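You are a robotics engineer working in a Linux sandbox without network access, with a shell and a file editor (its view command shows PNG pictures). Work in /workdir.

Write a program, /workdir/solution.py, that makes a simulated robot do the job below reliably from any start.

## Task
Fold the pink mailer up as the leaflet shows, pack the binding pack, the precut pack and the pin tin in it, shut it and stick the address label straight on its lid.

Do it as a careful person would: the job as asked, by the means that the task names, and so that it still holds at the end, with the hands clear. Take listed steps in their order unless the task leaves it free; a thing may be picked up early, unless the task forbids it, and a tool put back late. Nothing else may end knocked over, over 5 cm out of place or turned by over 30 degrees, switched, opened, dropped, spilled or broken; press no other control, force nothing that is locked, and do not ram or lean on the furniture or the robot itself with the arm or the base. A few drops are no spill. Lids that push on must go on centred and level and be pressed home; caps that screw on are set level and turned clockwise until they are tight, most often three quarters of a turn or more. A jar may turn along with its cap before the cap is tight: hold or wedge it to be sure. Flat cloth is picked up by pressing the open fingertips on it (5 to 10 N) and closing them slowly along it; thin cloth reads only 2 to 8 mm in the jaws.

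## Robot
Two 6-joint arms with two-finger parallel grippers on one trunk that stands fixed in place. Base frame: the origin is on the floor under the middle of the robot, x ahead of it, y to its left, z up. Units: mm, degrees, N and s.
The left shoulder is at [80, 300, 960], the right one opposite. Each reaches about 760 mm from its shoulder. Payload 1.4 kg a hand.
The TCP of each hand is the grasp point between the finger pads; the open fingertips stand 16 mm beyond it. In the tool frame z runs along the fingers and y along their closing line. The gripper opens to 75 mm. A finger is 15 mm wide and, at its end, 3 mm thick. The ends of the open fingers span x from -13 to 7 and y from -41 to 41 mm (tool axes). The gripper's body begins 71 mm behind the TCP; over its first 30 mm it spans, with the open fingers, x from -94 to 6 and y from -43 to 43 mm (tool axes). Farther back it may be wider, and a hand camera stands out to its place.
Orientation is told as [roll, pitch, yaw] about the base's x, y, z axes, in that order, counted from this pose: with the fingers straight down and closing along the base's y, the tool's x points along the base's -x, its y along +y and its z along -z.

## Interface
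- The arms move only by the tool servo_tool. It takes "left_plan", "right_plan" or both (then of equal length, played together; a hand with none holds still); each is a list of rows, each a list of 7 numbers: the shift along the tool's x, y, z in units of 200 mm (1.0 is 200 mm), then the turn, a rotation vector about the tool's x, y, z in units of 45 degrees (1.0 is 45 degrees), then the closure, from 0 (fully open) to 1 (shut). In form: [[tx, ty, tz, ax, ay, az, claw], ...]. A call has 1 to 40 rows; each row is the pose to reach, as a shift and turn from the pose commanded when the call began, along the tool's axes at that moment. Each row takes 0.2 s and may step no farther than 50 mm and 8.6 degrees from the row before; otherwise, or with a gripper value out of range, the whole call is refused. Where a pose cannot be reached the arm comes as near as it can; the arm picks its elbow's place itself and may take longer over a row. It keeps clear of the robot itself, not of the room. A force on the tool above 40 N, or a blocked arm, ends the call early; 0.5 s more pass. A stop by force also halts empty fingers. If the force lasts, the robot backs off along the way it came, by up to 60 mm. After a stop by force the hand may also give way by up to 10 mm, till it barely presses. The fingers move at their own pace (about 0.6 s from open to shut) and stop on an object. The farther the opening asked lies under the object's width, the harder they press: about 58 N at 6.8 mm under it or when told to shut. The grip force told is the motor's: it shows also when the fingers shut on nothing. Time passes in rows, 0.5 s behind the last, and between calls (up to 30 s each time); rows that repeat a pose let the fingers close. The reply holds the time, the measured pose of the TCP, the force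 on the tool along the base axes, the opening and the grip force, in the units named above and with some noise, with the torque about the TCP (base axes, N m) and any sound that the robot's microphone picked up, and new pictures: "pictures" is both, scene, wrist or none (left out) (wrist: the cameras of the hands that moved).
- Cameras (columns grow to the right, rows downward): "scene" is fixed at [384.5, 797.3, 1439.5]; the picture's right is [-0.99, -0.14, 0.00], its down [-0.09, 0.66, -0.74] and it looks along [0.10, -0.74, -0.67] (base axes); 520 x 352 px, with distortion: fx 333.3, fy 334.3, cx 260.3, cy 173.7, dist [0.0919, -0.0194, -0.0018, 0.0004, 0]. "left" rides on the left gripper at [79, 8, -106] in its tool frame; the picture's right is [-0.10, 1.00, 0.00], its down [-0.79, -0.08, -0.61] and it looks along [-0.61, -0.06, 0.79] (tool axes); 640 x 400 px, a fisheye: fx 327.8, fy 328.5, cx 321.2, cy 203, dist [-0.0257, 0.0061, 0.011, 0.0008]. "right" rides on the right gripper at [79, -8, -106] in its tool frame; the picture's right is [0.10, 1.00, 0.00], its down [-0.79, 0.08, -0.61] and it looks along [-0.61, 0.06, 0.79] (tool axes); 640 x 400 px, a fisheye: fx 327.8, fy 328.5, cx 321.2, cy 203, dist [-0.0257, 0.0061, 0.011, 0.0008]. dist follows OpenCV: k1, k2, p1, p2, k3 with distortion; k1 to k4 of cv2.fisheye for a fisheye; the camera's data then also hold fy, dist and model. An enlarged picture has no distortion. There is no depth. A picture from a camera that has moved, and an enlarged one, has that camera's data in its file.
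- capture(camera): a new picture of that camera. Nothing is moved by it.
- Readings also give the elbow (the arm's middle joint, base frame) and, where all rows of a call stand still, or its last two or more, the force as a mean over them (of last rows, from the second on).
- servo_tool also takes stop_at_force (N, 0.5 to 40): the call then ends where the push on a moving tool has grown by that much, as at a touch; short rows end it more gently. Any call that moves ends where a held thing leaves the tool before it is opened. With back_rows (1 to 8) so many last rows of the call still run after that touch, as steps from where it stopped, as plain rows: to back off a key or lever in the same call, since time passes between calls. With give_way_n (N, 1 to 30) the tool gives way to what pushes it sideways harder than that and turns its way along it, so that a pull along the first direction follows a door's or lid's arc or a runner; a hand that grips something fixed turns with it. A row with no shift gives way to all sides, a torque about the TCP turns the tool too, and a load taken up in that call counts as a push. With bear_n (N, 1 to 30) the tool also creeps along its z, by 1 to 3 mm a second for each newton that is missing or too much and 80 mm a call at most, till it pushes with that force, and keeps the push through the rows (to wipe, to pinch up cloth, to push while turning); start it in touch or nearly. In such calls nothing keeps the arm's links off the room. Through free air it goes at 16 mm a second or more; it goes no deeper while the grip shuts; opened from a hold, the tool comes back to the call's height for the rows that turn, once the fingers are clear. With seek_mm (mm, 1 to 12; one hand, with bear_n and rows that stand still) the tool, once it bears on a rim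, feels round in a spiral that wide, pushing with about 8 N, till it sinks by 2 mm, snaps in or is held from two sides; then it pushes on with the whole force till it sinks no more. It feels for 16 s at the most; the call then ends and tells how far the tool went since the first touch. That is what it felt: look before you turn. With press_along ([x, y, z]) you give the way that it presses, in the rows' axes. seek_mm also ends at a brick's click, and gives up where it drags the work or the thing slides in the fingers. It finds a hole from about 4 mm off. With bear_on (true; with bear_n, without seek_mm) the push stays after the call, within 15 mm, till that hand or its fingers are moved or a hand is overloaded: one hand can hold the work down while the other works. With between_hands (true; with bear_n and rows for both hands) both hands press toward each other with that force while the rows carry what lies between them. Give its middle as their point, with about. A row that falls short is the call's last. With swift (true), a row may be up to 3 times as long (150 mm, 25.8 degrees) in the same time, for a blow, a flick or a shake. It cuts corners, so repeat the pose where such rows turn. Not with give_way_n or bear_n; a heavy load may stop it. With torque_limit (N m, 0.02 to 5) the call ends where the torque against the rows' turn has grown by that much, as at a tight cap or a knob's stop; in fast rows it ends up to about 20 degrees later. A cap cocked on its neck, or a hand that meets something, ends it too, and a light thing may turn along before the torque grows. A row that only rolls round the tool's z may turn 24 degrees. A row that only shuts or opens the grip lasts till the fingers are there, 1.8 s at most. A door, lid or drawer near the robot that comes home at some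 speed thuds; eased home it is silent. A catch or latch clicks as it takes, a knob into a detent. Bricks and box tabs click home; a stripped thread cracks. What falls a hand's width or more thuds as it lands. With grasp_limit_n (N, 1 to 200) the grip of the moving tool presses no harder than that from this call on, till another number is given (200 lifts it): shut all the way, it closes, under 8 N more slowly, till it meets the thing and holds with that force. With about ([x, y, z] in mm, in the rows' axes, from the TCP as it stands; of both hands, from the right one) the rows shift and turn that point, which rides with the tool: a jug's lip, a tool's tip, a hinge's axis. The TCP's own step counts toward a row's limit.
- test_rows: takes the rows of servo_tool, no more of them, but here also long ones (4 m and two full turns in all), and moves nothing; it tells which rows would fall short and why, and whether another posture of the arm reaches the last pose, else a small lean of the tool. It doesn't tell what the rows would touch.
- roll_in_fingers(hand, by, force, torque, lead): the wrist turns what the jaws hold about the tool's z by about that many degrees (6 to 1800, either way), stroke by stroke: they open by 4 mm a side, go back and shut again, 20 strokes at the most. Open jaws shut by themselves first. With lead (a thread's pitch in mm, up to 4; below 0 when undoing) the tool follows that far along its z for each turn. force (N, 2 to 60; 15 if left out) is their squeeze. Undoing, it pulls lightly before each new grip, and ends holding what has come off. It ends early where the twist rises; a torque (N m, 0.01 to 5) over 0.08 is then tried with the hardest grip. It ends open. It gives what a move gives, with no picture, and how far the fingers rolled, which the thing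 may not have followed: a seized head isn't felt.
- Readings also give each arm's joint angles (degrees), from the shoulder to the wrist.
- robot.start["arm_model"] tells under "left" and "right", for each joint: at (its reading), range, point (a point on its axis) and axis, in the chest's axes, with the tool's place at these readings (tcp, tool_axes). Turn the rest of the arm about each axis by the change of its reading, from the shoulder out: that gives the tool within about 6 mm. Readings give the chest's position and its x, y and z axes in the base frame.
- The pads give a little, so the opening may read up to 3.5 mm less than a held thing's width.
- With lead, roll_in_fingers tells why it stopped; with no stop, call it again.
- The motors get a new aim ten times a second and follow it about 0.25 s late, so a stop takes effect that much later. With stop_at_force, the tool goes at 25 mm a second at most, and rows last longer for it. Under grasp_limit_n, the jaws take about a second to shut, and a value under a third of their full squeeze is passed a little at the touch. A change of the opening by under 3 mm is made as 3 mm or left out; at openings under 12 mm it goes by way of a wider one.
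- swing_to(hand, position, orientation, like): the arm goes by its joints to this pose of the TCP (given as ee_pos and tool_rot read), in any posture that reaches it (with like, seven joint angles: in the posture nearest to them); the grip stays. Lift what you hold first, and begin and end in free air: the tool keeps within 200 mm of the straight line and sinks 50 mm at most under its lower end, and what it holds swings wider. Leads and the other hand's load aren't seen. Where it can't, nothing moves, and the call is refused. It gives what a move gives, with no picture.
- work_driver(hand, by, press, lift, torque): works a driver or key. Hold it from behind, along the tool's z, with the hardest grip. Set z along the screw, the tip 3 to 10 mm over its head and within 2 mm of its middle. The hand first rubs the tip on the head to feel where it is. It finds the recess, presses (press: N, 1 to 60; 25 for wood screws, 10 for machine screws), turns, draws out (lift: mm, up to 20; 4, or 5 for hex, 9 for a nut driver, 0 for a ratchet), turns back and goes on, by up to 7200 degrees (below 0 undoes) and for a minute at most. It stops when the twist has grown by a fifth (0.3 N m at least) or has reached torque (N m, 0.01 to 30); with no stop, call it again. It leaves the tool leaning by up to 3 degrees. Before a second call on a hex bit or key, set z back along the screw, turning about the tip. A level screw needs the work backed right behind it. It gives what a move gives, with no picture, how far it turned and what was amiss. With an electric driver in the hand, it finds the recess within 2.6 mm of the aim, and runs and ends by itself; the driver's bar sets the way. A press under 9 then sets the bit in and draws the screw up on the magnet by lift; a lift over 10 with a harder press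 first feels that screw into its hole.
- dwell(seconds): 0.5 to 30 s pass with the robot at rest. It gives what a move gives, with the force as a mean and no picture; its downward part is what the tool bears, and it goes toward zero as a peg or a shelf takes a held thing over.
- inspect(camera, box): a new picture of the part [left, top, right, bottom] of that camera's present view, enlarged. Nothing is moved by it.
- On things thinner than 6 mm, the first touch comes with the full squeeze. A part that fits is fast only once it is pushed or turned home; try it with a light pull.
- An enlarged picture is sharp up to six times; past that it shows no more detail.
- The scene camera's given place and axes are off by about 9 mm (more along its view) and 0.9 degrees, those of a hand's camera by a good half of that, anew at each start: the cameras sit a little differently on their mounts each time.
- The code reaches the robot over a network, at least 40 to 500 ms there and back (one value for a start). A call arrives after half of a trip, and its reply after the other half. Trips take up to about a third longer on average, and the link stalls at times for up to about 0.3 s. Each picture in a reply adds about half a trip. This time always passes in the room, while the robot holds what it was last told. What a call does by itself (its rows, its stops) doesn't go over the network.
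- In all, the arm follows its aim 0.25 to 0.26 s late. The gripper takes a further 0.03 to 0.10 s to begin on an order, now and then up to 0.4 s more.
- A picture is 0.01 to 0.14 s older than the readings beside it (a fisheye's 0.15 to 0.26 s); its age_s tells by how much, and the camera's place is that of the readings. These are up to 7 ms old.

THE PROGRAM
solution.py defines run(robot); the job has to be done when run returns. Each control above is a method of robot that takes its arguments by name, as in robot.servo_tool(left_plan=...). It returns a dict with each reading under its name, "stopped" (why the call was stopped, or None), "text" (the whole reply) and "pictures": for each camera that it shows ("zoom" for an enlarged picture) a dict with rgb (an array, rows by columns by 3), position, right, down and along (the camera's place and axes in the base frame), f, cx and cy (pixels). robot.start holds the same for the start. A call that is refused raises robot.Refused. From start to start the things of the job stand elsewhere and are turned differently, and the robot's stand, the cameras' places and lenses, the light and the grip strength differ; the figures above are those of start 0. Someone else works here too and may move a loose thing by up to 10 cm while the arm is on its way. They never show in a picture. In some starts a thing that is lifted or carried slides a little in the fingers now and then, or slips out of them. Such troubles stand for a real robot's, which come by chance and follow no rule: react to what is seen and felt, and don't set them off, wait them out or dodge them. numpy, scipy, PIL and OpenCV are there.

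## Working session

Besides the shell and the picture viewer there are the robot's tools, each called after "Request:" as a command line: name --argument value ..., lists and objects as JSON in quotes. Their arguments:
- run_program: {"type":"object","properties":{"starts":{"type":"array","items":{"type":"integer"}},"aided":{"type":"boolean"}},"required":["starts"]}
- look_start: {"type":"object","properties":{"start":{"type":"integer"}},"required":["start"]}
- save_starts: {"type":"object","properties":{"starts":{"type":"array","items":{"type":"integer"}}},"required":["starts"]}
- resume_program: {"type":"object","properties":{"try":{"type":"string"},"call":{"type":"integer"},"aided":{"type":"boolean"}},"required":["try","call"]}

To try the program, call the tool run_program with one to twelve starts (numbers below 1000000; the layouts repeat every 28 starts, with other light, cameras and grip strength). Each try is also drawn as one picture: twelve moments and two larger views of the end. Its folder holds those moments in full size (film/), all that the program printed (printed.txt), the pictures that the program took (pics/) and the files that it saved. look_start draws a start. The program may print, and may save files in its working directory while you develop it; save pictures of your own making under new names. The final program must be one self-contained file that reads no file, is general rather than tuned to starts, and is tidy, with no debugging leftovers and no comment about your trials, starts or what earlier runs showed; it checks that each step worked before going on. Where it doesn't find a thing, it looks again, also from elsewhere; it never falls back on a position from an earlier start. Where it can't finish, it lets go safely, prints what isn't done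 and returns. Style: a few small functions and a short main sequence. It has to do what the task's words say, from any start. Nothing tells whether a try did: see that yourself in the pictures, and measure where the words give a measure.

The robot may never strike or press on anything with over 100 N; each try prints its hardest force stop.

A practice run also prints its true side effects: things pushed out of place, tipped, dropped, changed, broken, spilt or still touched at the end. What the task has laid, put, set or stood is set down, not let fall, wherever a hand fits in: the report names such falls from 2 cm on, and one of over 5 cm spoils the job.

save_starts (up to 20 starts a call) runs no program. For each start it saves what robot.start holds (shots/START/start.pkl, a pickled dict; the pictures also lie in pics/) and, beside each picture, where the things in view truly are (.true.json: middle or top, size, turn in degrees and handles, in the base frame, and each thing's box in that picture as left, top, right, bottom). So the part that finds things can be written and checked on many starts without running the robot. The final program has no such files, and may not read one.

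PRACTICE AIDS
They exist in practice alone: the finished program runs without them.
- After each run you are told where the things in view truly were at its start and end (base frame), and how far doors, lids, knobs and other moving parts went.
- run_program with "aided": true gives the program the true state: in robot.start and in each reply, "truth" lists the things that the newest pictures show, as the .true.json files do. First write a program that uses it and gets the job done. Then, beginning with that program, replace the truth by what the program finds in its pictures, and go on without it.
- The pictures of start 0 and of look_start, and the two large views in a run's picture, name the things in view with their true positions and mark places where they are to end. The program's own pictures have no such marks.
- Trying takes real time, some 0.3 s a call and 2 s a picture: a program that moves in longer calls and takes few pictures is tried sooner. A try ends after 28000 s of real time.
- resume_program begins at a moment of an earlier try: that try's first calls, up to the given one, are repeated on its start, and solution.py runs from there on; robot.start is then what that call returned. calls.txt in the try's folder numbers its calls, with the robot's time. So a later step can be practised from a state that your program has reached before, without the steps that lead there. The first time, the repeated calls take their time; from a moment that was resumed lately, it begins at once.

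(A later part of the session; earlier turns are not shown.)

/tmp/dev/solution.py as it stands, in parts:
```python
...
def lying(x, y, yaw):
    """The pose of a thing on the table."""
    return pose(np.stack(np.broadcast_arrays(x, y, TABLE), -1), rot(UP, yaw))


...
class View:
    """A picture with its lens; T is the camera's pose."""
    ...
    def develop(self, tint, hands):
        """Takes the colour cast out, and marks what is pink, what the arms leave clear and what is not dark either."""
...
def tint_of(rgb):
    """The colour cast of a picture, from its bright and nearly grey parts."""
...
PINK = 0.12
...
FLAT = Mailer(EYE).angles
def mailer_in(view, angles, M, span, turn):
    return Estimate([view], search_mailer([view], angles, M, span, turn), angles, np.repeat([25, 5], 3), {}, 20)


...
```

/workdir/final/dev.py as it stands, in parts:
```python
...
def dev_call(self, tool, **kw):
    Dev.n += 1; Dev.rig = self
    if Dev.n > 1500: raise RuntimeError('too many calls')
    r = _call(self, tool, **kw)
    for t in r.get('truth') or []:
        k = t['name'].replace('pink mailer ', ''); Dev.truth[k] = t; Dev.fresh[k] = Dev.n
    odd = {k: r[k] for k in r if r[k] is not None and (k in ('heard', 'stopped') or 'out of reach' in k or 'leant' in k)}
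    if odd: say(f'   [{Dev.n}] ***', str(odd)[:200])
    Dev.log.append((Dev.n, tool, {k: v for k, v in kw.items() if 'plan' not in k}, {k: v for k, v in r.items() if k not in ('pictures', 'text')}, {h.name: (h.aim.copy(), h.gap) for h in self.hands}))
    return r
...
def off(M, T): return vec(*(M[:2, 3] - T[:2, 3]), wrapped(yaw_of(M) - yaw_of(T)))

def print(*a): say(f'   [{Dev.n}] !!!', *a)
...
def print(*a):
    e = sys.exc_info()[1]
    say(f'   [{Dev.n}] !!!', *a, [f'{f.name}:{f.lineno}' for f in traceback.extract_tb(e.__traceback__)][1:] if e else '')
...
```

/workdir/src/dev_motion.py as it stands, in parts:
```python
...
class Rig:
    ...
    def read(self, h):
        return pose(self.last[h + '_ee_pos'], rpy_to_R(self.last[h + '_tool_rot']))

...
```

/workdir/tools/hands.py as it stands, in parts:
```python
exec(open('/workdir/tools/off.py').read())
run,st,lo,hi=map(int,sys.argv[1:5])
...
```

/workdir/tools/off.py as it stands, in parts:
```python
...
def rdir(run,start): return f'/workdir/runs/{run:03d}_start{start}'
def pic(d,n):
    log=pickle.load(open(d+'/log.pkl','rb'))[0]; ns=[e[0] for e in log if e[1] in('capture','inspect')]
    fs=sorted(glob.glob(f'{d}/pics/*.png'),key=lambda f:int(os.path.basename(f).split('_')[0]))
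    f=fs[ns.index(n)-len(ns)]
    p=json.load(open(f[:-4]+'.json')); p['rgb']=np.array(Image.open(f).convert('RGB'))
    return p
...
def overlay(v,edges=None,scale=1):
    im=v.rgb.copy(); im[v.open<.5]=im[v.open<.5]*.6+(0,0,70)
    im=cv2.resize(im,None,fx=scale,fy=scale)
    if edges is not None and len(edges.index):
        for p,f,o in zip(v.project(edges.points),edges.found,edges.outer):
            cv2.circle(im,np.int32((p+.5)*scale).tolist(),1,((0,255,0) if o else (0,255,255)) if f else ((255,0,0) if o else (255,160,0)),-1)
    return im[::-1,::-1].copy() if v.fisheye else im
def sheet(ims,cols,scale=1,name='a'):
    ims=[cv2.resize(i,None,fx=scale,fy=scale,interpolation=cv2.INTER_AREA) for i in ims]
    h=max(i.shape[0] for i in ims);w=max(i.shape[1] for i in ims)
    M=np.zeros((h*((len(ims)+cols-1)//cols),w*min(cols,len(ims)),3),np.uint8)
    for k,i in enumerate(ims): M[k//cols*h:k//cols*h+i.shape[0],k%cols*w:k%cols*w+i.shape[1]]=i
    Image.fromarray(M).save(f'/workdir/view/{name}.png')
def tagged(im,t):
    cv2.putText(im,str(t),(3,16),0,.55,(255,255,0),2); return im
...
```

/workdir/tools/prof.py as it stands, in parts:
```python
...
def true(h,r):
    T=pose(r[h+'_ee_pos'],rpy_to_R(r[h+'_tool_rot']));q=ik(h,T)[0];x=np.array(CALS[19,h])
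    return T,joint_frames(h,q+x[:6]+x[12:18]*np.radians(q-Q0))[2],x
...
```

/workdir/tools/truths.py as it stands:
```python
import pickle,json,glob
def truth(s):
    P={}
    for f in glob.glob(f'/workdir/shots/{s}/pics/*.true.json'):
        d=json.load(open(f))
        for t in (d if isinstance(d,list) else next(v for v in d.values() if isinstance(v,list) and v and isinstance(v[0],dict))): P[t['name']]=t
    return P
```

View /workdir/view/a.png

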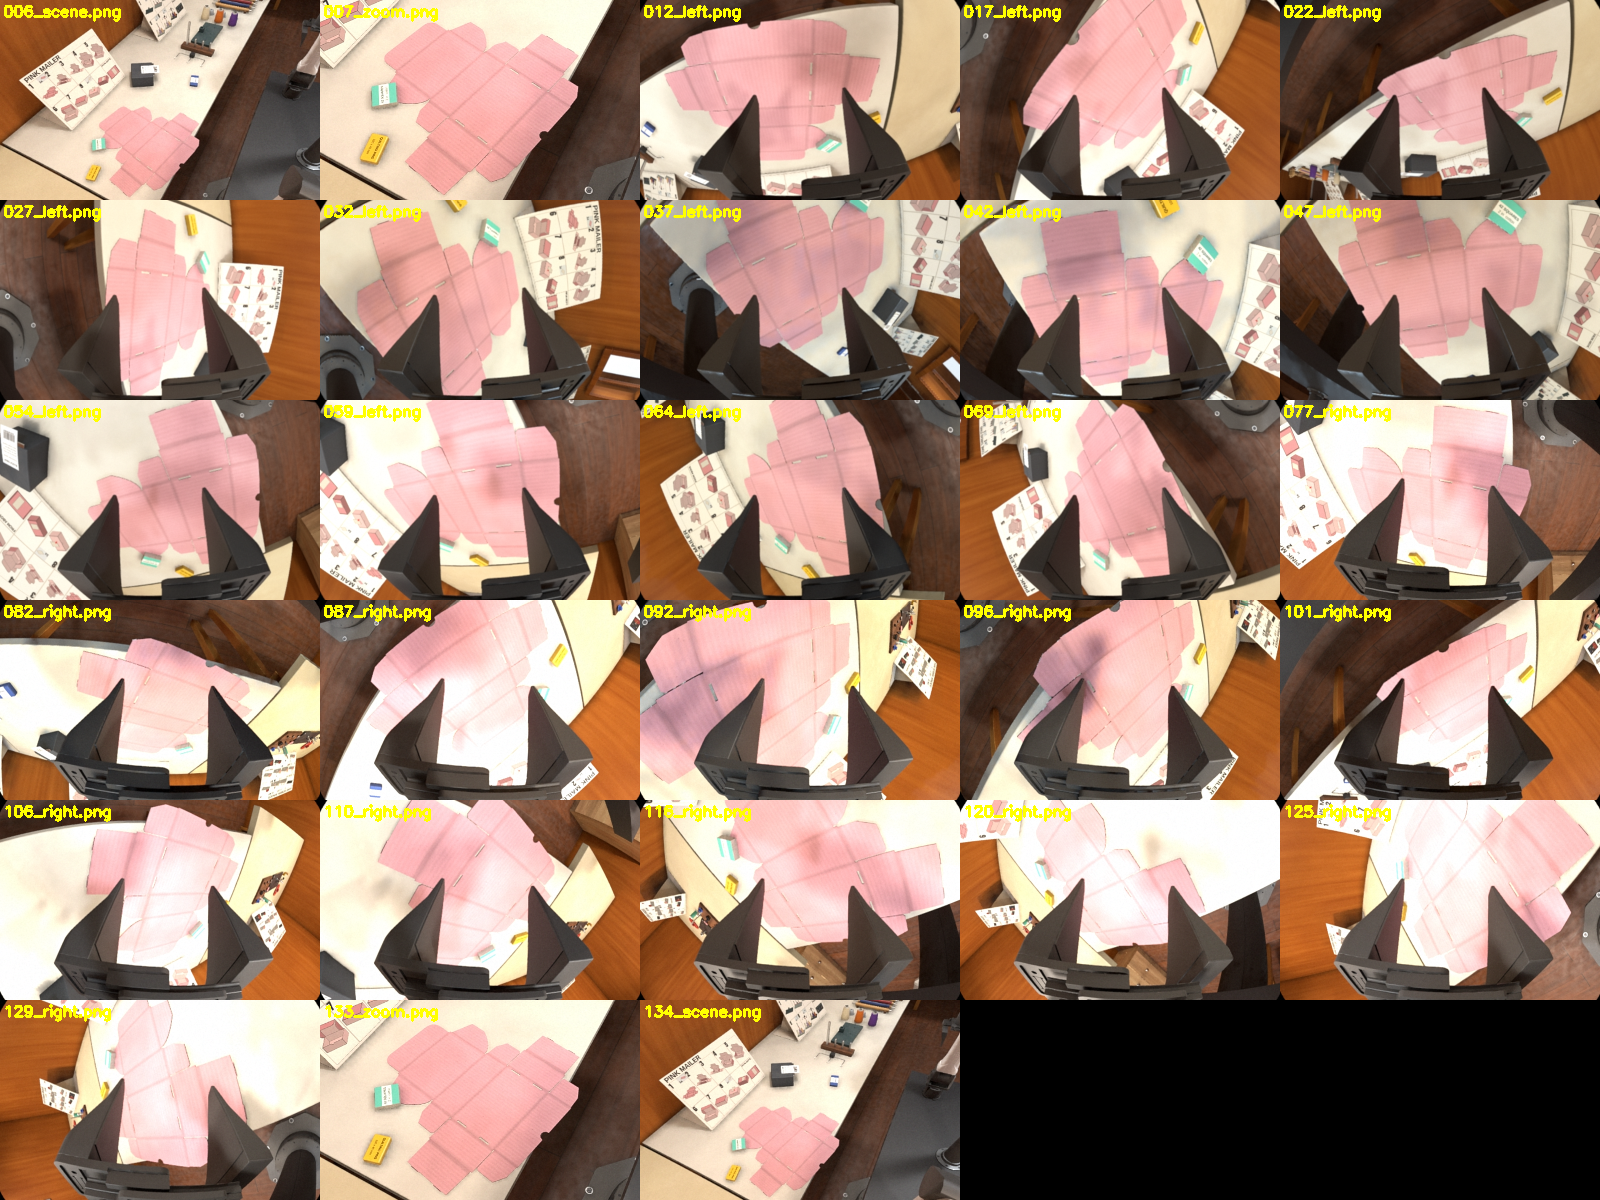

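Request:
save_starts --starts '[157]'

```text
shots/157: start.pkl, pics/000_scene.true.json, pics/000_right.true.json, pics/000_left.true.json
```

```bash
cd /workdir && cat > /tmp/c1.py <<'E'
import sys,glob,os,json
sys.path.insert(0,'/tmp/dev'); import solution
exec(open('/workdir/tools/off.py').read())
d='/workdir/runs/087_start157'
fs=sorted(glob.glob(d+'/pics/*.png'),key=lambda f:int(os.path.basename(f).split('_')[0]))
def load(f):
    p=json.load(open(f[:-4]+'.json')); p['rgb']=np.array(Image.open(f).convert('RGB')); return p
t=[x for x in json.load(open('/workdir/shots/157/pics/000_scene.true.json')) if isinstance(x,dict) and x.get('name')=='pink mailer'] if isinstance(json.load(open('/workdir/shots/157/pics/000_scene.true.json')),list) else None
print(t)
M=lying(*t[0]['centre'][:2],t[0]['yaw'])
tints={}; ims=[]
for f in fs[3:30]:
    p=load(f); cam=f.split('_')[-1][:-4].replace('zoom','scene')
    v=View(p); v.develop(tints.setdefault(cam,tint_of(v.rgb)),[])
    e=mailer_in(v,FLAT,M,45,8)
    print(os.path.basename(f),e.seen,round(e.agreement,2),'sat',(v.rgb.max(2)>=253).mean().round(2),tint_of(v.rgb))
    if cam=='right':
        im=overlay(v,e.edges[0]); pk=np.uint8(np.dstack([v.pink>PINK]*3)*255)[::-1,::-1]
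        ims+=[im,pk.copy()]
print(tints)
sheet(ims[:24],6,0.42)
E
mkdir -p /tmp/dev; cat final/[a-z]_*.py final/dev.py exp/f30.py > /tmp/dev/solution.py; cd /tmp; python3 /tmp/c1.py; cd /workdir; grep -n "tints\|\.pink\|PINK\|\.bright\|\.light\|\.red\b\|\.blue\b\|\.colour" final/[a-z]_*.py | grep -v "^final/e_view\|^final/f_see"
```

```text
None
final/d_rig.py:123:        self.tints, self.sightings = {}, []
final/h_bench.py:18:        on, off = (view.plan(view.light, points + d * X) for d in (1.5, -1.5))
final/h_bench.py:19:        bare = view.plan(view.open * (view.pink < PINK), points + 6 * X) * (view.plan(view.open, points - 6 * X) < 0.1)
final/h_bench.py:20:        drop = drop + bare * (off > 0) * np.maximum(on - off, 0) / view.bright
final/h_bench.py:29:    colour = cv2.blur(view.plan(view.colour, points), (2, 2))
final/h_bench.py:31:    good = (contrast < 0.09) & (view.plan(view.open, points) > 0.9) & (view.plan(view.blue, points) > -0.45)
final/h_bench.py:53:            light = [view.plan(view.light, points + d * Y) for d in (0, 12, -12)]
final/h_bench.py:54:            seam = seam + np.clip((np.minimum(*light[1:]) - light[0]) / view.bright, 0, 0.4).sum(0)
final/h_bench.py:138:    return (view.blue > 0.2) & (view.red < 0.03)
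final/h_bench.py:142:    return (view.blue < -0.45) & (view.red > 0.05) & (view.red < -view.blue)
final/h_bench.py:146:    return (view.red < -0.17) & (view.blue < 0.12)
final/n_label.py:16:    return np.clip((view.light / view.bright - 0.5) / 0.3 if height == FEEDER else 1 - view.pink / (2 * PINK), 0, 1)Traceback (most recent call last):
  File "/tmp/c1.py", line 10, in <module>
    M=lying(*t[0]['centre'][:2],t[0]['yaw'])
             ~^^^
TypeError: 'NoneType' object is not subscriptable
```

View /workdir/view/a.png

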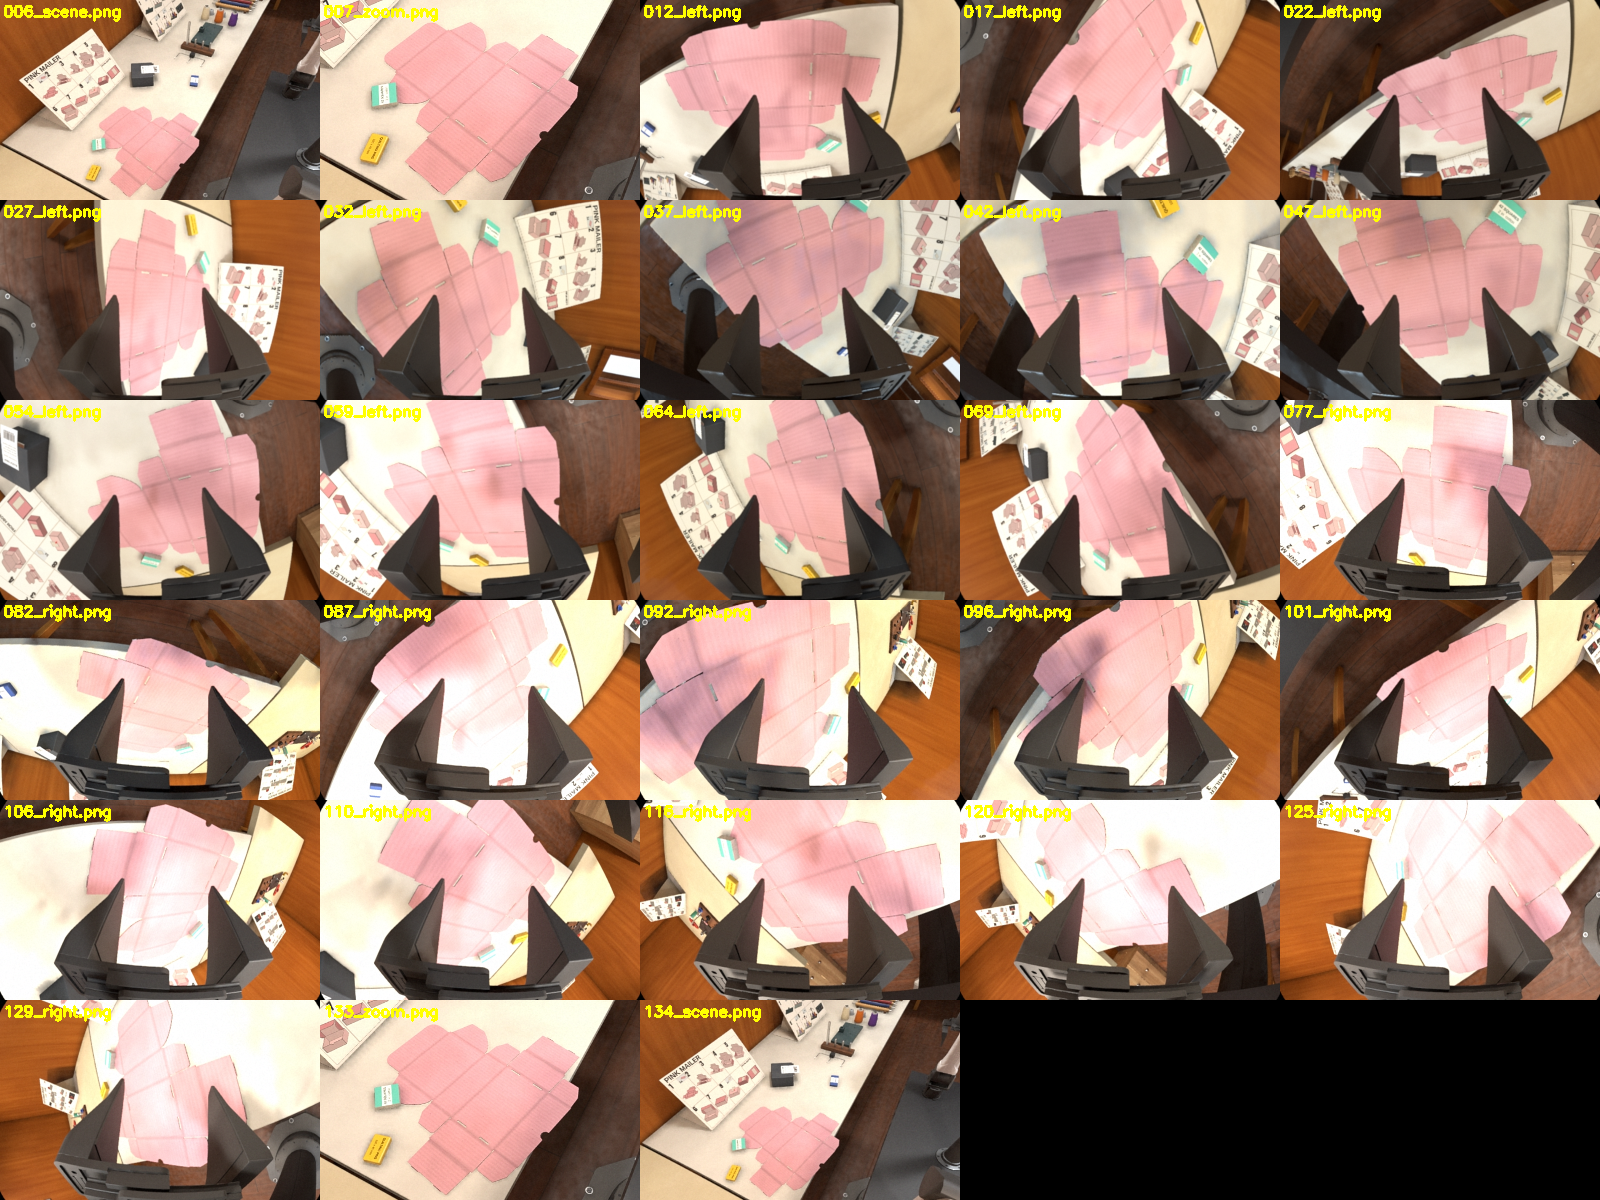

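```bash
cd /workdir && python3 - <<'E'
import json
j=json.load(open('shots/157/pics/000_scene.true.json')); print(type(j), list(j)[:5])
s=open('/tmp/c1.py').read().split('\n')
k=[i for i,l in enumerate(s) if l.startswith('t=[')][0]
s[k]="j=json.load(open('/workdir/shots/157/pics/000_scene.true.json')); t=[x for v in j.values() if isinstance(v,list) for x in v if isinstance(x,dict) and x.get('name')=='pink mailer']"
open('/tmp/c1.py','w').write('\n'.join(s))
E
cd /tmp; python3 /tmp/c1.py
```

```text
<class 'dict'> ['time_s', 'things']
[{'name': 'pink mailer', 'centre': [456.0, 154.0, 741.0], 'size': [186.0, 117.0, 2.0], 'yaw': -102.0, 'tilt': 0, 'foot_top_z': [740.0, 742.0], 'box': [215, 225, 298, 305]}]
006_scene.png 234 0.86 sat 0.18 [1.1 1.  0.9]
007_zoom.png 249 0.92 sat 0.39 [1.11 1.   0.89]
012_left.png 205 0.88 sat 0.12 [1.12 1.   0.88]
017_left.png 150 0.68 sat 0.27 [1.08 1.   0.92]
022_left.png 217 0.89 sat 0.0 [1.07 1.   0.9 ]
027_left.png 175 0.68 sat 0.29 [1.08 1.   0.93]
032_left.png 224 0.91 sat 0.11 [1.06 1.   0.88]
037_left.png 216 0.87 sat 0.0 [1.03 1.   0.93]
042_left.png 215 0.83 sat 0.15 [1.04 1.   0.93]
047_left.png 205 0.82 sat 0.0 [1.05 1.   0.89]
054_left.png 197 0.8 sat 0.11 [1.05 1.   0.92]
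059_left.png 134 0.64 sat 0.44 [1.09 1.   0.92]
064_left.png 180 0.79 sat 0.08 [1.06 1.   0.89]
069_left.png 179 0.8 sat 0.22 [1.08 1.   0.92]
077_right.png 22 0.1 sat 0.4 [1.07 1.   0.94]
082_right.png 69 0.33 sat 0.35 [1.05 1.   0.94]
087_right.png 1 0.01 sat 0.42 [1.09 1.   0.94]
092_right.png 21 0.14 sat 0.37 [1.07 1.   0.93]
096_right.png 20 0.11 sat 0.27 [1.05 1.   0.94]
101_right.png 16 0.08 sat 0.28 [1.09 1.   0.92]
106_right.png 25 0.11 sat 0.46 [1.09 1.   0.92]
110_right.png 83 0.44 sat 0.46 [1.1  1.   0.92]
116_right.png 123 0.59 sat 0.43 [1.12 1.   0.91]
120_right.png 12 0.06 sat 0.48 [1.08 1.   0.93]
125_right.png 6 0.04 sat 0.42 [1.09 1.   0.93]
129_right.png 39 0.15 sat 0.42 [1.09 1.   0.93]
133_zoom.png 250 0.92 sat 0.39 [1.11 1.   0.89]
{'scene': array([1.1, 1. , 0.9]), 'left': array([1.12, 1.  , 0.88]), 'right': array([1.07, 1.  , 0.94])}
```

View /workdir/view/a.png

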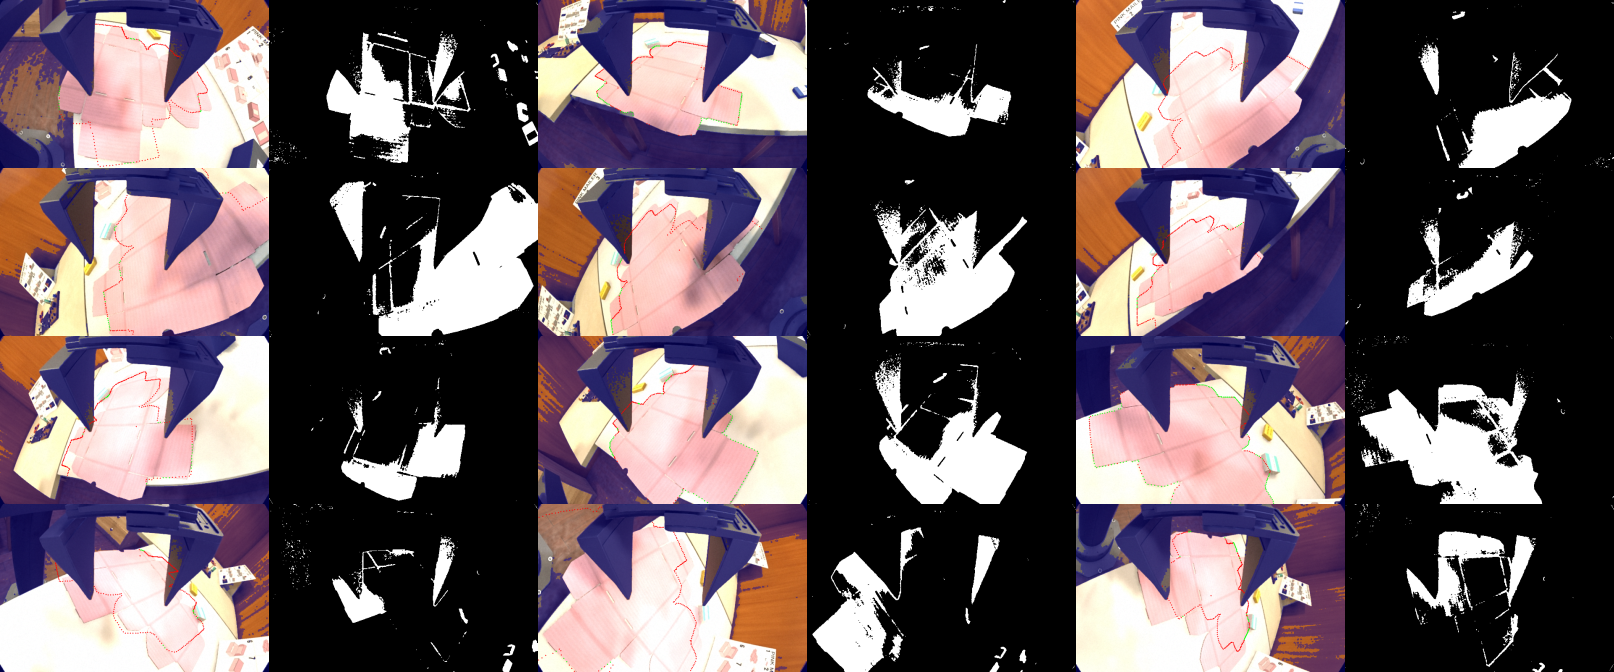

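```bash
cd /workdir && cat > /tmp/c2.py <<'E'
import sys,glob,os,json
sys.path.insert(0,'/tmp/dev'); import solution
exec(open('/workdir/tools/off.py').read())
from multiprocessing import Pool
def load(f):
    p=json.load(open(f[:-4]+'.json')); p['rgb']=np.array(Image.open(f).convert('RGB')); return p
def one(d):
    fs=sorted(glob.glob(d+'/pics/*.png'),key=lambda f:int(os.path.basename(f).split('_')[0]))
    out={}
    for f in fs[3:30]:
        cam=f.split('_')[-1][:-4].replace('zoom','scene'); rgb=load(f)['rgb']
        out.setdefault(cam,[]).append(((rgb[...,0]>=253).mean(),(rgb[...,1]>=253).mean()))
    return d.split('/')[-1],{k:np.mean(v,0).round(2).tolist() for k,v in out.items()}
with Pool(4) as p:
    for r in p.map(one,sorted(glob.glob('/workdir/runs/08[567]_*'))): print(*r)
E
cd /tmp; nproc; python3 /tmp/c2.py; python3 - <<'E'
import cv2,numpy as np
d='/workdir/runs/087_start157/pics/'
ims=[]
for n in ('077','082','087','106','120','125'):
    im=cv2.imread(d+n+'_right.png').astype(np.float32); im=cv2.GaussianBlur(im,(0,0),.7)
    b,g,r=im.transpose(2,0,1)
    a=np.clip(255-(255-g)*6,0,255); c=np.clip(128+(b-g)*8,0,255)
    ims.append(np.hstack([im,np.dstack([a]*3),np.dstack([c]*3)]))
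cv2.imwrite('/workdir/view/a.png',cv2.resize(np.vstack(ims),None,fx=.62,fy=.62,interpolation=cv2.INTER_AREA))
E
```

```text
2
085_start124 {'scene': [0.0, 0.0], 'left': [0.05, 0.0], 'right': [0.04, 0.01]}
085_start125 {'scene': [0.0, 0.0], 'left': [0.0, 0.0], 'right': [0.0, 0.0]}
085_start126 {'scene': [0.0, 0.0], 'left': [0.0, 0.0], 'right': [0.0, 0.0]}
085_start127 {'scene': [0.16, 0.01], 'left': [0.2, 0.06], 'right': [0.11, 0.03]}
085_start128 {'scene': [0.02, 0.0], 'left': [0.18, 0.03], 'right': [0.0, 0.0]}
085_start129 {'scene': [0.0, 0.0], 'left': [0.0, 0.0], 'right': [0.0, 0.0]}
085_start130 {'scene': [0.0, 0.0], 'left': [0.0, 0.0], 'right': [0.0, 0.0]}
085_start131 {'scene': [0.0, 0.0], 'left': [0.14, 0.02], 'right': [0.0, 0.0]}
085_start132 {'scene': [0.04, 0.01], 'left': [0.26, 0.05], 'right': [0.0, 0.0]}
085_start133 {'scene': [0.0, 0.0], 'left': [0.22, 0.02], 'right': [0.15, 0.02]}
085_start134 {'scene': [0.0, 0.0], 'left': [0.0, 0.0], 'right': [0.0, 0.0]}
085_start135 {'scene': [0.0, 0.0], 'left': [0.0, 0.0], 'right': [0.0, 0.0]}
086_start134 {'scene': [0.0, 0.0], 'left': [0.0, 0.0], 'right': [0.0, 0.0]}
086_start136 {'scene': [0.0, 0.0], 'left': [0.2, 0.03], 'right': [0.0, 0.0]}
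086_start137 {'scene': [0.0, 0.0], 'left': [0.0, 0.0], 'right': [0.0, 0.0]}
086_start138 {'scene': [0.0, 0.0], 'left': [0.0, 0.0], 'right': [0.0, 0.0]}
086_start139 {'scene': [0.0, 0.0], 'left': [0.05, 0.01], 'right': [0.13, 0.03]}
086_start140 {'scene': [0.0, 0.0], 'left': [0.12, 0.02], 'right': [0.11, 0.0]}
086_start141 {'scene': [0.01, 0.0], 'left': [0.01, 0.0], 'right': [0.0, 0.0]}
086_start142 {'scene': [0.0, 0.0], 'left': [0.0, 0.0], 'right': [0.0, 0.0]}
086_start143 {'scene': [0.0, 0.0], 'left': [0.05, 0.0], 'right': [0.0, 0.0]}
086_start144 {'scene': [0.0, 0.0], 'left': [0.0, 0.0], 'right': [0.01, 0.0]}
086_start145 {'scene': [0.0, 0.0], 'left': [0.0, 0.0], 'right': [0.01, 0.0]}
086_start146 {'scene': [0.0, 0.0], 'left': [0.0, 0.0], 'right': [0.0, 0.0]}
087_start147 {'scene': [0.02, 0.02], 'left': [0.0, 0.0], 'right': [0.0, 0.0]}
087_start148 {'scene': [0.0, 0.0], 'left': [0.0, 0.0], 'right': [0.35, 0.07]}
087_start149 {'scene': [0.0, 0.03], 'left': [0.0, 0.0], 'right': [0.0, 0.0]}
087_start150 {'scene': [0.0, 0.0], 'left': [0.13, 0.0], 'right': [0.0, 0.0]}
087_start151 {'scene': [0.0, 0.0], 'left': [0.01, 0.0], 'right': [0.0, 0.0]}
087_start152 {'scene': [0.0, 0.0], 'left': [0.0, 0.0], 'right': [0.0, 0.0]}
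087_start153 {'scene': [0.02, 0.01], 'left': [0.14, 0.03], 'right': [0.01, 0.0]}
087_start154 {'scene': [0.02, 0.0], 'left': [0.0, 0.0], 'right': [0.37, 0.11]}
087_start155 {'scene': [0.0, 0.0], 'left': [0.11, 0.01], 'right': [0.04, 0.01]}
087_start156 {'scene': [0.0, 0.0], 'left': [0.1, 0.01], 'right': [0.0, 0.0]}
087_start157 {'scene': [0.32, 0.04], 'left': [0.15, 0.04], 'right': [0.39, 0.16]}
087_start158 {'scene': [0.05, 0.02], 'left': [0.2, 0.03], 'right': [0.12, 0.01]}[ WARN:0@0.151] global loadsave.cpp:1063 imwrite_ Unsupported depth image for selected encoder is fallbacked to CV_8U.
```

View /workdir/view/a.png

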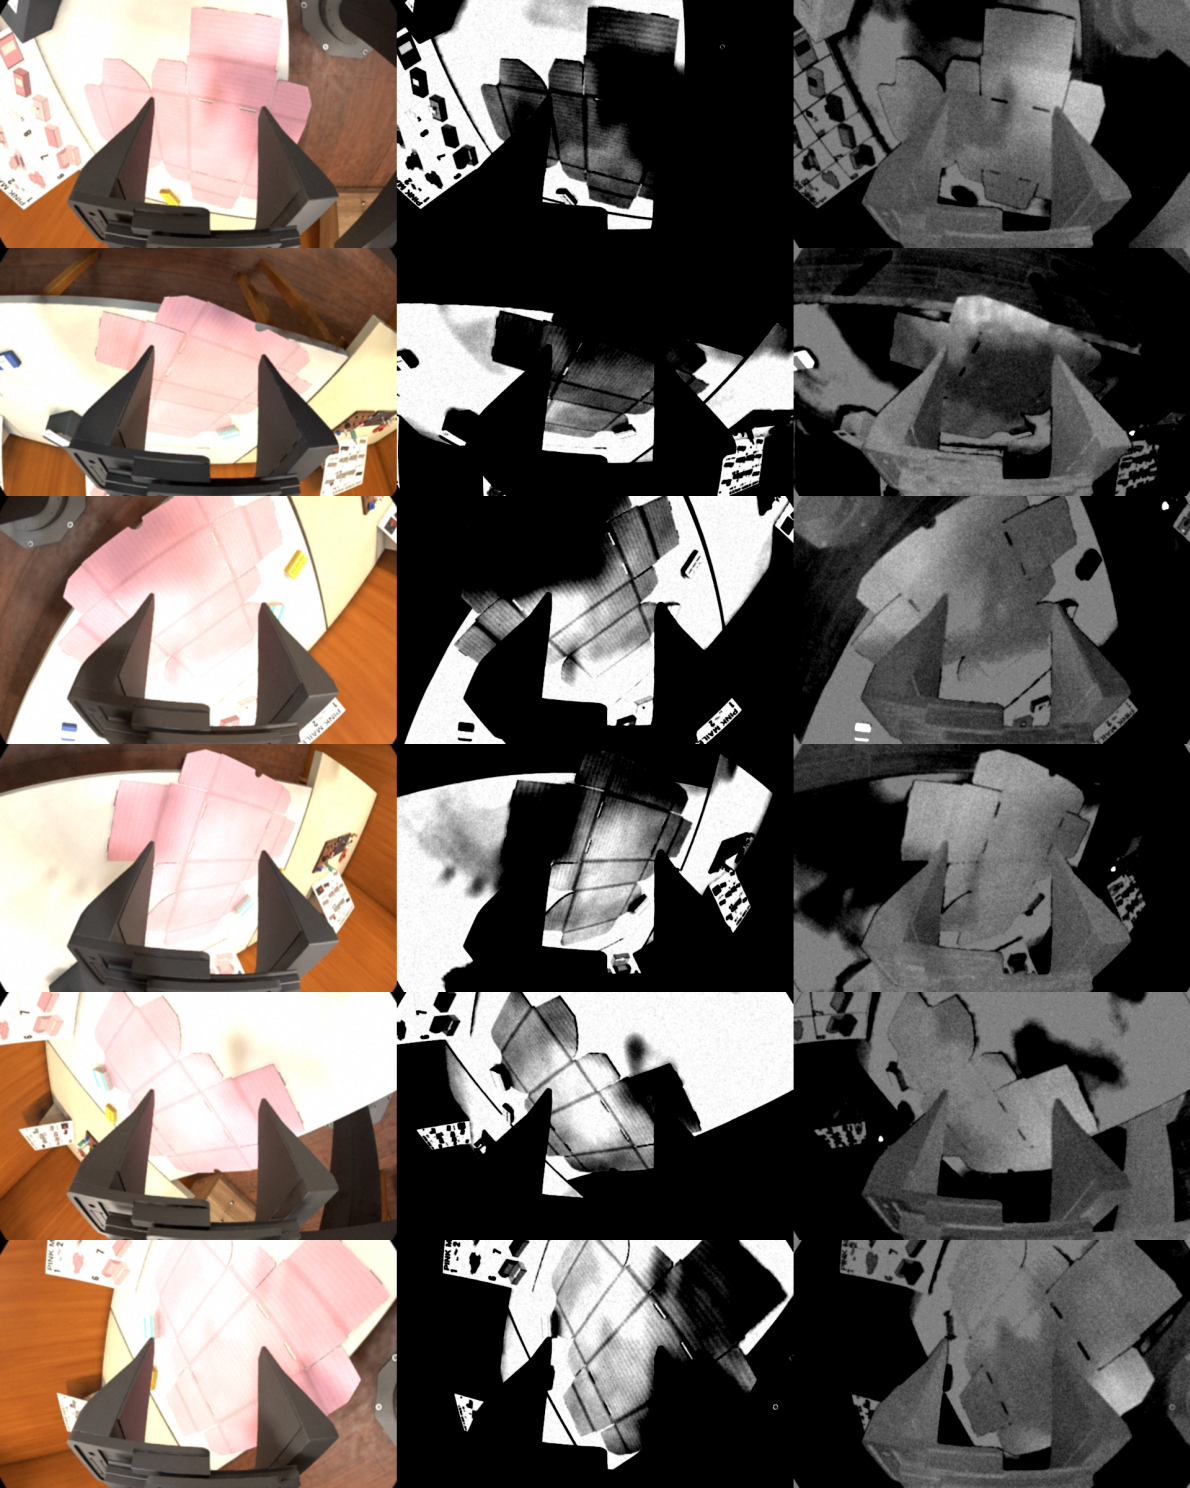

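```bash
cd /workdir && cat > /tmp/c3.py <<'E'
import sys,glob,os,json
sys.path.insert(0,'/tmp/dev'); import solution
exec(open('/workdir/tools/off.py').read())
def load(f):
    p=json.load(open(f[:-4]+'.json')); p['rgb']=np.array(Image.open(f).convert('RGB')); return p
ims=[]
for r,s,c in ((85,127,'left'),(85,127,'scene'),(85,127,'right'),(85,128,'left'),(85,131,'left'),(85,132,'left'),(85,133,'left'),(85,133,'right'),(86,136,'left'),(86,139,'right'),(86,140,'left'),(86,140,'right'),(87,148,'right'),(87,150,'left'),(87,153,'left'),(87,154,'right'),(87,155,'left'),(87,156,'left'),(87,157,'scene'),(87,157,'left'),(87,157,'right'),(87,158,'left'),(87,158,'right'),(87,158,'scene')):
    fs=sorted(glob.glob(rdir(r,s)+'/pics/*.png'),key=lambda f:int(os.path.basename(f).split('_')[0]))
    H=0; tint=None
    for f in fs[3:30]:
        if f.split('_')[-1][:-4].replace('zoom','scene')!=c: continue
        rgb=load(f)['rgb']; tint=tint_of(rgb) if tint is None else tint
        p=cv2.GaussianBlur(np.float32(rgb),(0,0),.7).reshape(-1,3); p=p[p[:,0]>251]
        H=H+np.histogram2d(p[:,2]-p[:,1],p[:,1],bins=(np.arange(-70,31),np.arange(156,257)))[0]
    im=cv2.applyColorMap(np.uint8(np.clip(np.log1p(H)*28,0,255))[::-1],cv2.COLORMAP_INFERNO)[...,::-1]
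    im=cv2.resize(im,None,fx=2.6,fy=2.6,interpolation=cv2.INTER_NEAREST)
    P=lambda g,d:(int((g-156)*2.6),int((30-d)*2.6))
    cv2.line(im,P(156,156*(tint[2]-1)),P(256,256*(tint[2]-1)),(0,255,0),1)
    cv2.line(im,P(156,0),P(256,0),(90,90,90),1)
    cv2.line(im,P(255/tint[0],30),P(255/tint[0],-70),(0,255,255),1)
    ims.append(tagged(im,f'{s} {c} {tint[0]:.2f} {tint[2]:.2f}'))
sheet(ims,6)
E
cd /tmp; python3 /tmp/c3.py
```

```text
(no output)
```

View /workdir/view/a.png

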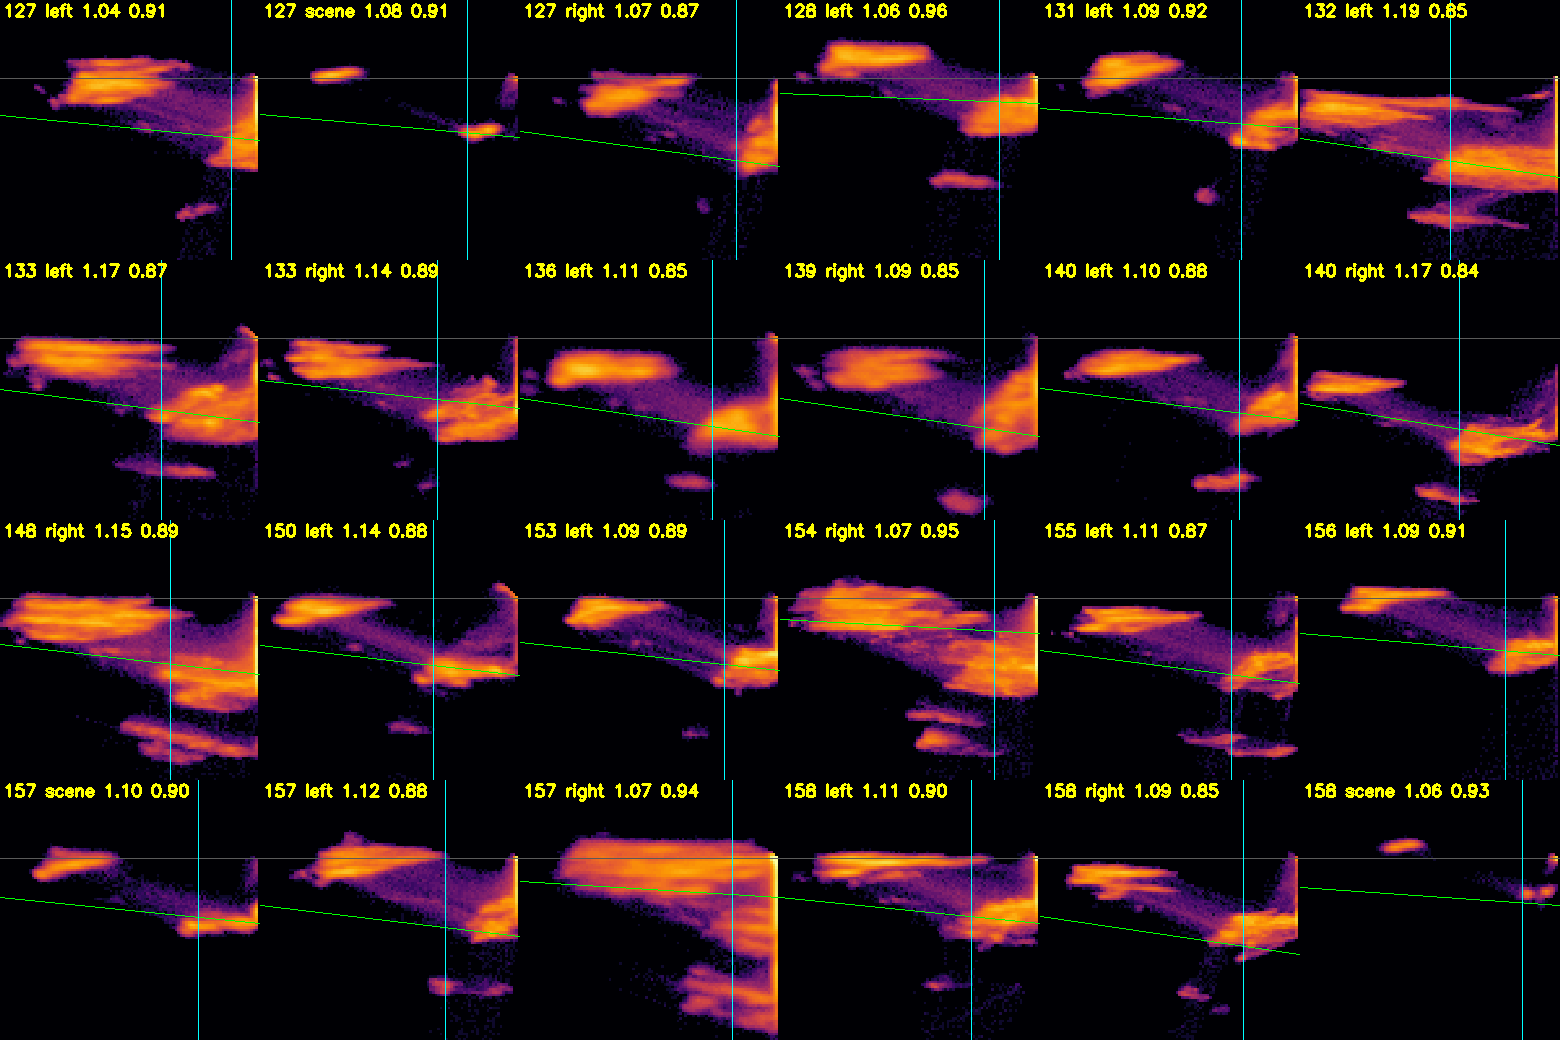

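```bash
cd /workdir && cat > /tmp/c4.py <<'E'
import sys,glob,os,json
sys.path.insert(0,'/tmp/dev'); import solution
exec(open('/workdir/tools/off.py').read())
def load(f):
    p=json.load(open(f[:-4]+'.json')); p['rgb']=np.array(Image.open(f).convert('RGB')); return p
def truth(s):
    j=json.load(open(f'/workdir/shots/{s%28}/pics/000_scene.true.json')); t=[x for x in j['things'] if x['name']=='pink mailer'][0]
    return lying(*t['centre'][:2],t['yaw'])
def glare(v,mode,tint):
    r,g,b=np.moveaxis(v.colour*tint,2,0)
    burnt=(r>251)&(g<249); sure=burnt&(v.pink>PINK)
    if sure.sum()>500:
        m=burnt&(b-g>np.percentile((b-g)[sure],30)-8)
        if mode>=1: v.pink=np.where(m,np.maximum(v.pink,2*PINK),v.pink)
        if mode>=2:
            v.colour=v.colour.copy(); v.colour[...,1]+=np.float32(2*np.maximum(np.minimum(g,b)-225,0))
    return v
for r,s,c in ((87,157,'right'),(87,157,'left'),(87,154,'right'),(87,148,'right'),(86,139,'right'),(85,127,'left'),(85,132,'left')):
    fs=sorted(glob.glob(rdir(r,s)+'/pics/*.png'),key=lambda f:int(os.path.basename(f).split('_')[0]))
    fs=[f for f in fs[3:30] if f.split('_')[-1][:-4].replace('zoom','scene')==c]
    tint=tint_of(load(fs[0])['rgb']); ims=[]
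    for mode in (0,1,2):
        out=[]
        for f in fs:
            v=glare(View(load(f)).develop(tint,[]),mode,tint); e=mailer_in(v,FLAT,truth(s),45,8); out.append(e.agreement)
            if mode==2: ims+=[overlay(v,e.edges[0]),np.uint8(np.dstack([v.pink>PINK]*3)*255)[::-1,::-1].copy()]
        print(s,c,mode,np.array(out))
    if (s,c)==(157,'right'): sheet(ims,6,.42)
E
cd /tmp; time python3 /tmp/c4.py
```

```text
157 right 0 [0.1  0.33 0.01 0.14 0.11 0.08 0.11 0.44 0.59 0.06 0.04 0.15]
157 right 1 [0.91 0.89 0.25 0.71 0.83 0.53 0.52 0.56 0.77 0.66 0.14 0.69]
157 right 2 [0.92 0.9  0.25 0.67 0.82 0.74 0.67 0.4  0.78 0.73 0.24 0.7 ]
157 left 0 [0.88 0.68 0.89 0.68 0.91 0.87 0.83 0.82 0.8  0.64 0.79 0.8 ]
157 left 1 [0.88 0.72 0.89 0.83 0.91 0.87 0.82 0.82 0.8  0.8  0.79 0.8 ]
157 left 2 [0.88 0.72 0.89 0.83 0.91 0.87 0.81 0.82 0.81 0.86 0.79 0.8 ]
154 right 0 [0.99 0.92 0.91 0.93 0.92 0.94 0.91 0.77 0.82 0.89 0.33 0.83]
154 right 1 [0.98 0.92 0.91 0.93 0.28 0.94 0.97 0.86 0.93 0.88 0.93 0.83]
154 right 2 [0.99 0.92 0.91 0.93 0.27 0.94 0.97 0.86 0.93 0.89 0.94 0.84]
148 right 0 [0.85 0.87 0.62 0.81 0.19 0.73 0.45 0.79 0.88 0.77 0.88 0.57]
148 right 1 [0.85 0.71 0.73 0.81 0.81 0.83 0.82 0.79 0.89 0.88 0.89 0.86]
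148 right 2 [0.85 0.71 0.73 0.81 0.79 0.83 0.82 0.79 0.89 0.88 0.89 0.86]
139 right 0 [0.9  0.86 0.76 0.89 0.9  0.83 0.91 0.77 0.93 0.87 0.8  0.88]
139 right 1 [0.9  0.86 0.76 0.91 0.9  0.83 0.91 0.77 0.93 0.87 0.8  0.88]
139 right 2 [0.9  0.86 0.76 0.91 0.91 0.83 0.91 0.77 0.93 0.87 0.8  0.88]
127 left 0 [0.74 0.88 0.92 0.88 0.87 0.82 0.94 0.79 0.94 0.93 0.74 0.81]
127 left 1 [0.74 0.88 0.92 0.88 0.87 0.81 0.93 0.79 0.94 0.92 0.73 0.81]
127 left 2 [0.78 0.9  0.93 0.88 0.86 0.82 0.96 0.8  0.94 0.94 0.75 0.83]
132 left 0 [0.98 0.82 0.95 0.87 0.91 0.88 0.9  0.3  0.95 0.54 0.97 0.92]
132 left 1 [0.98 0.82 0.95 0.87 0.95 0.88 0.91 0.9  0.95 0.93 0.97 0.92]
132 left 2 [0.98 0.82 0.95 0.87 0.95 0.88 0.91 0.89 0.95 0.94 0.97 0.92]
real	0m23.398s
user	0m23.083s
sys	0m0.345s
```

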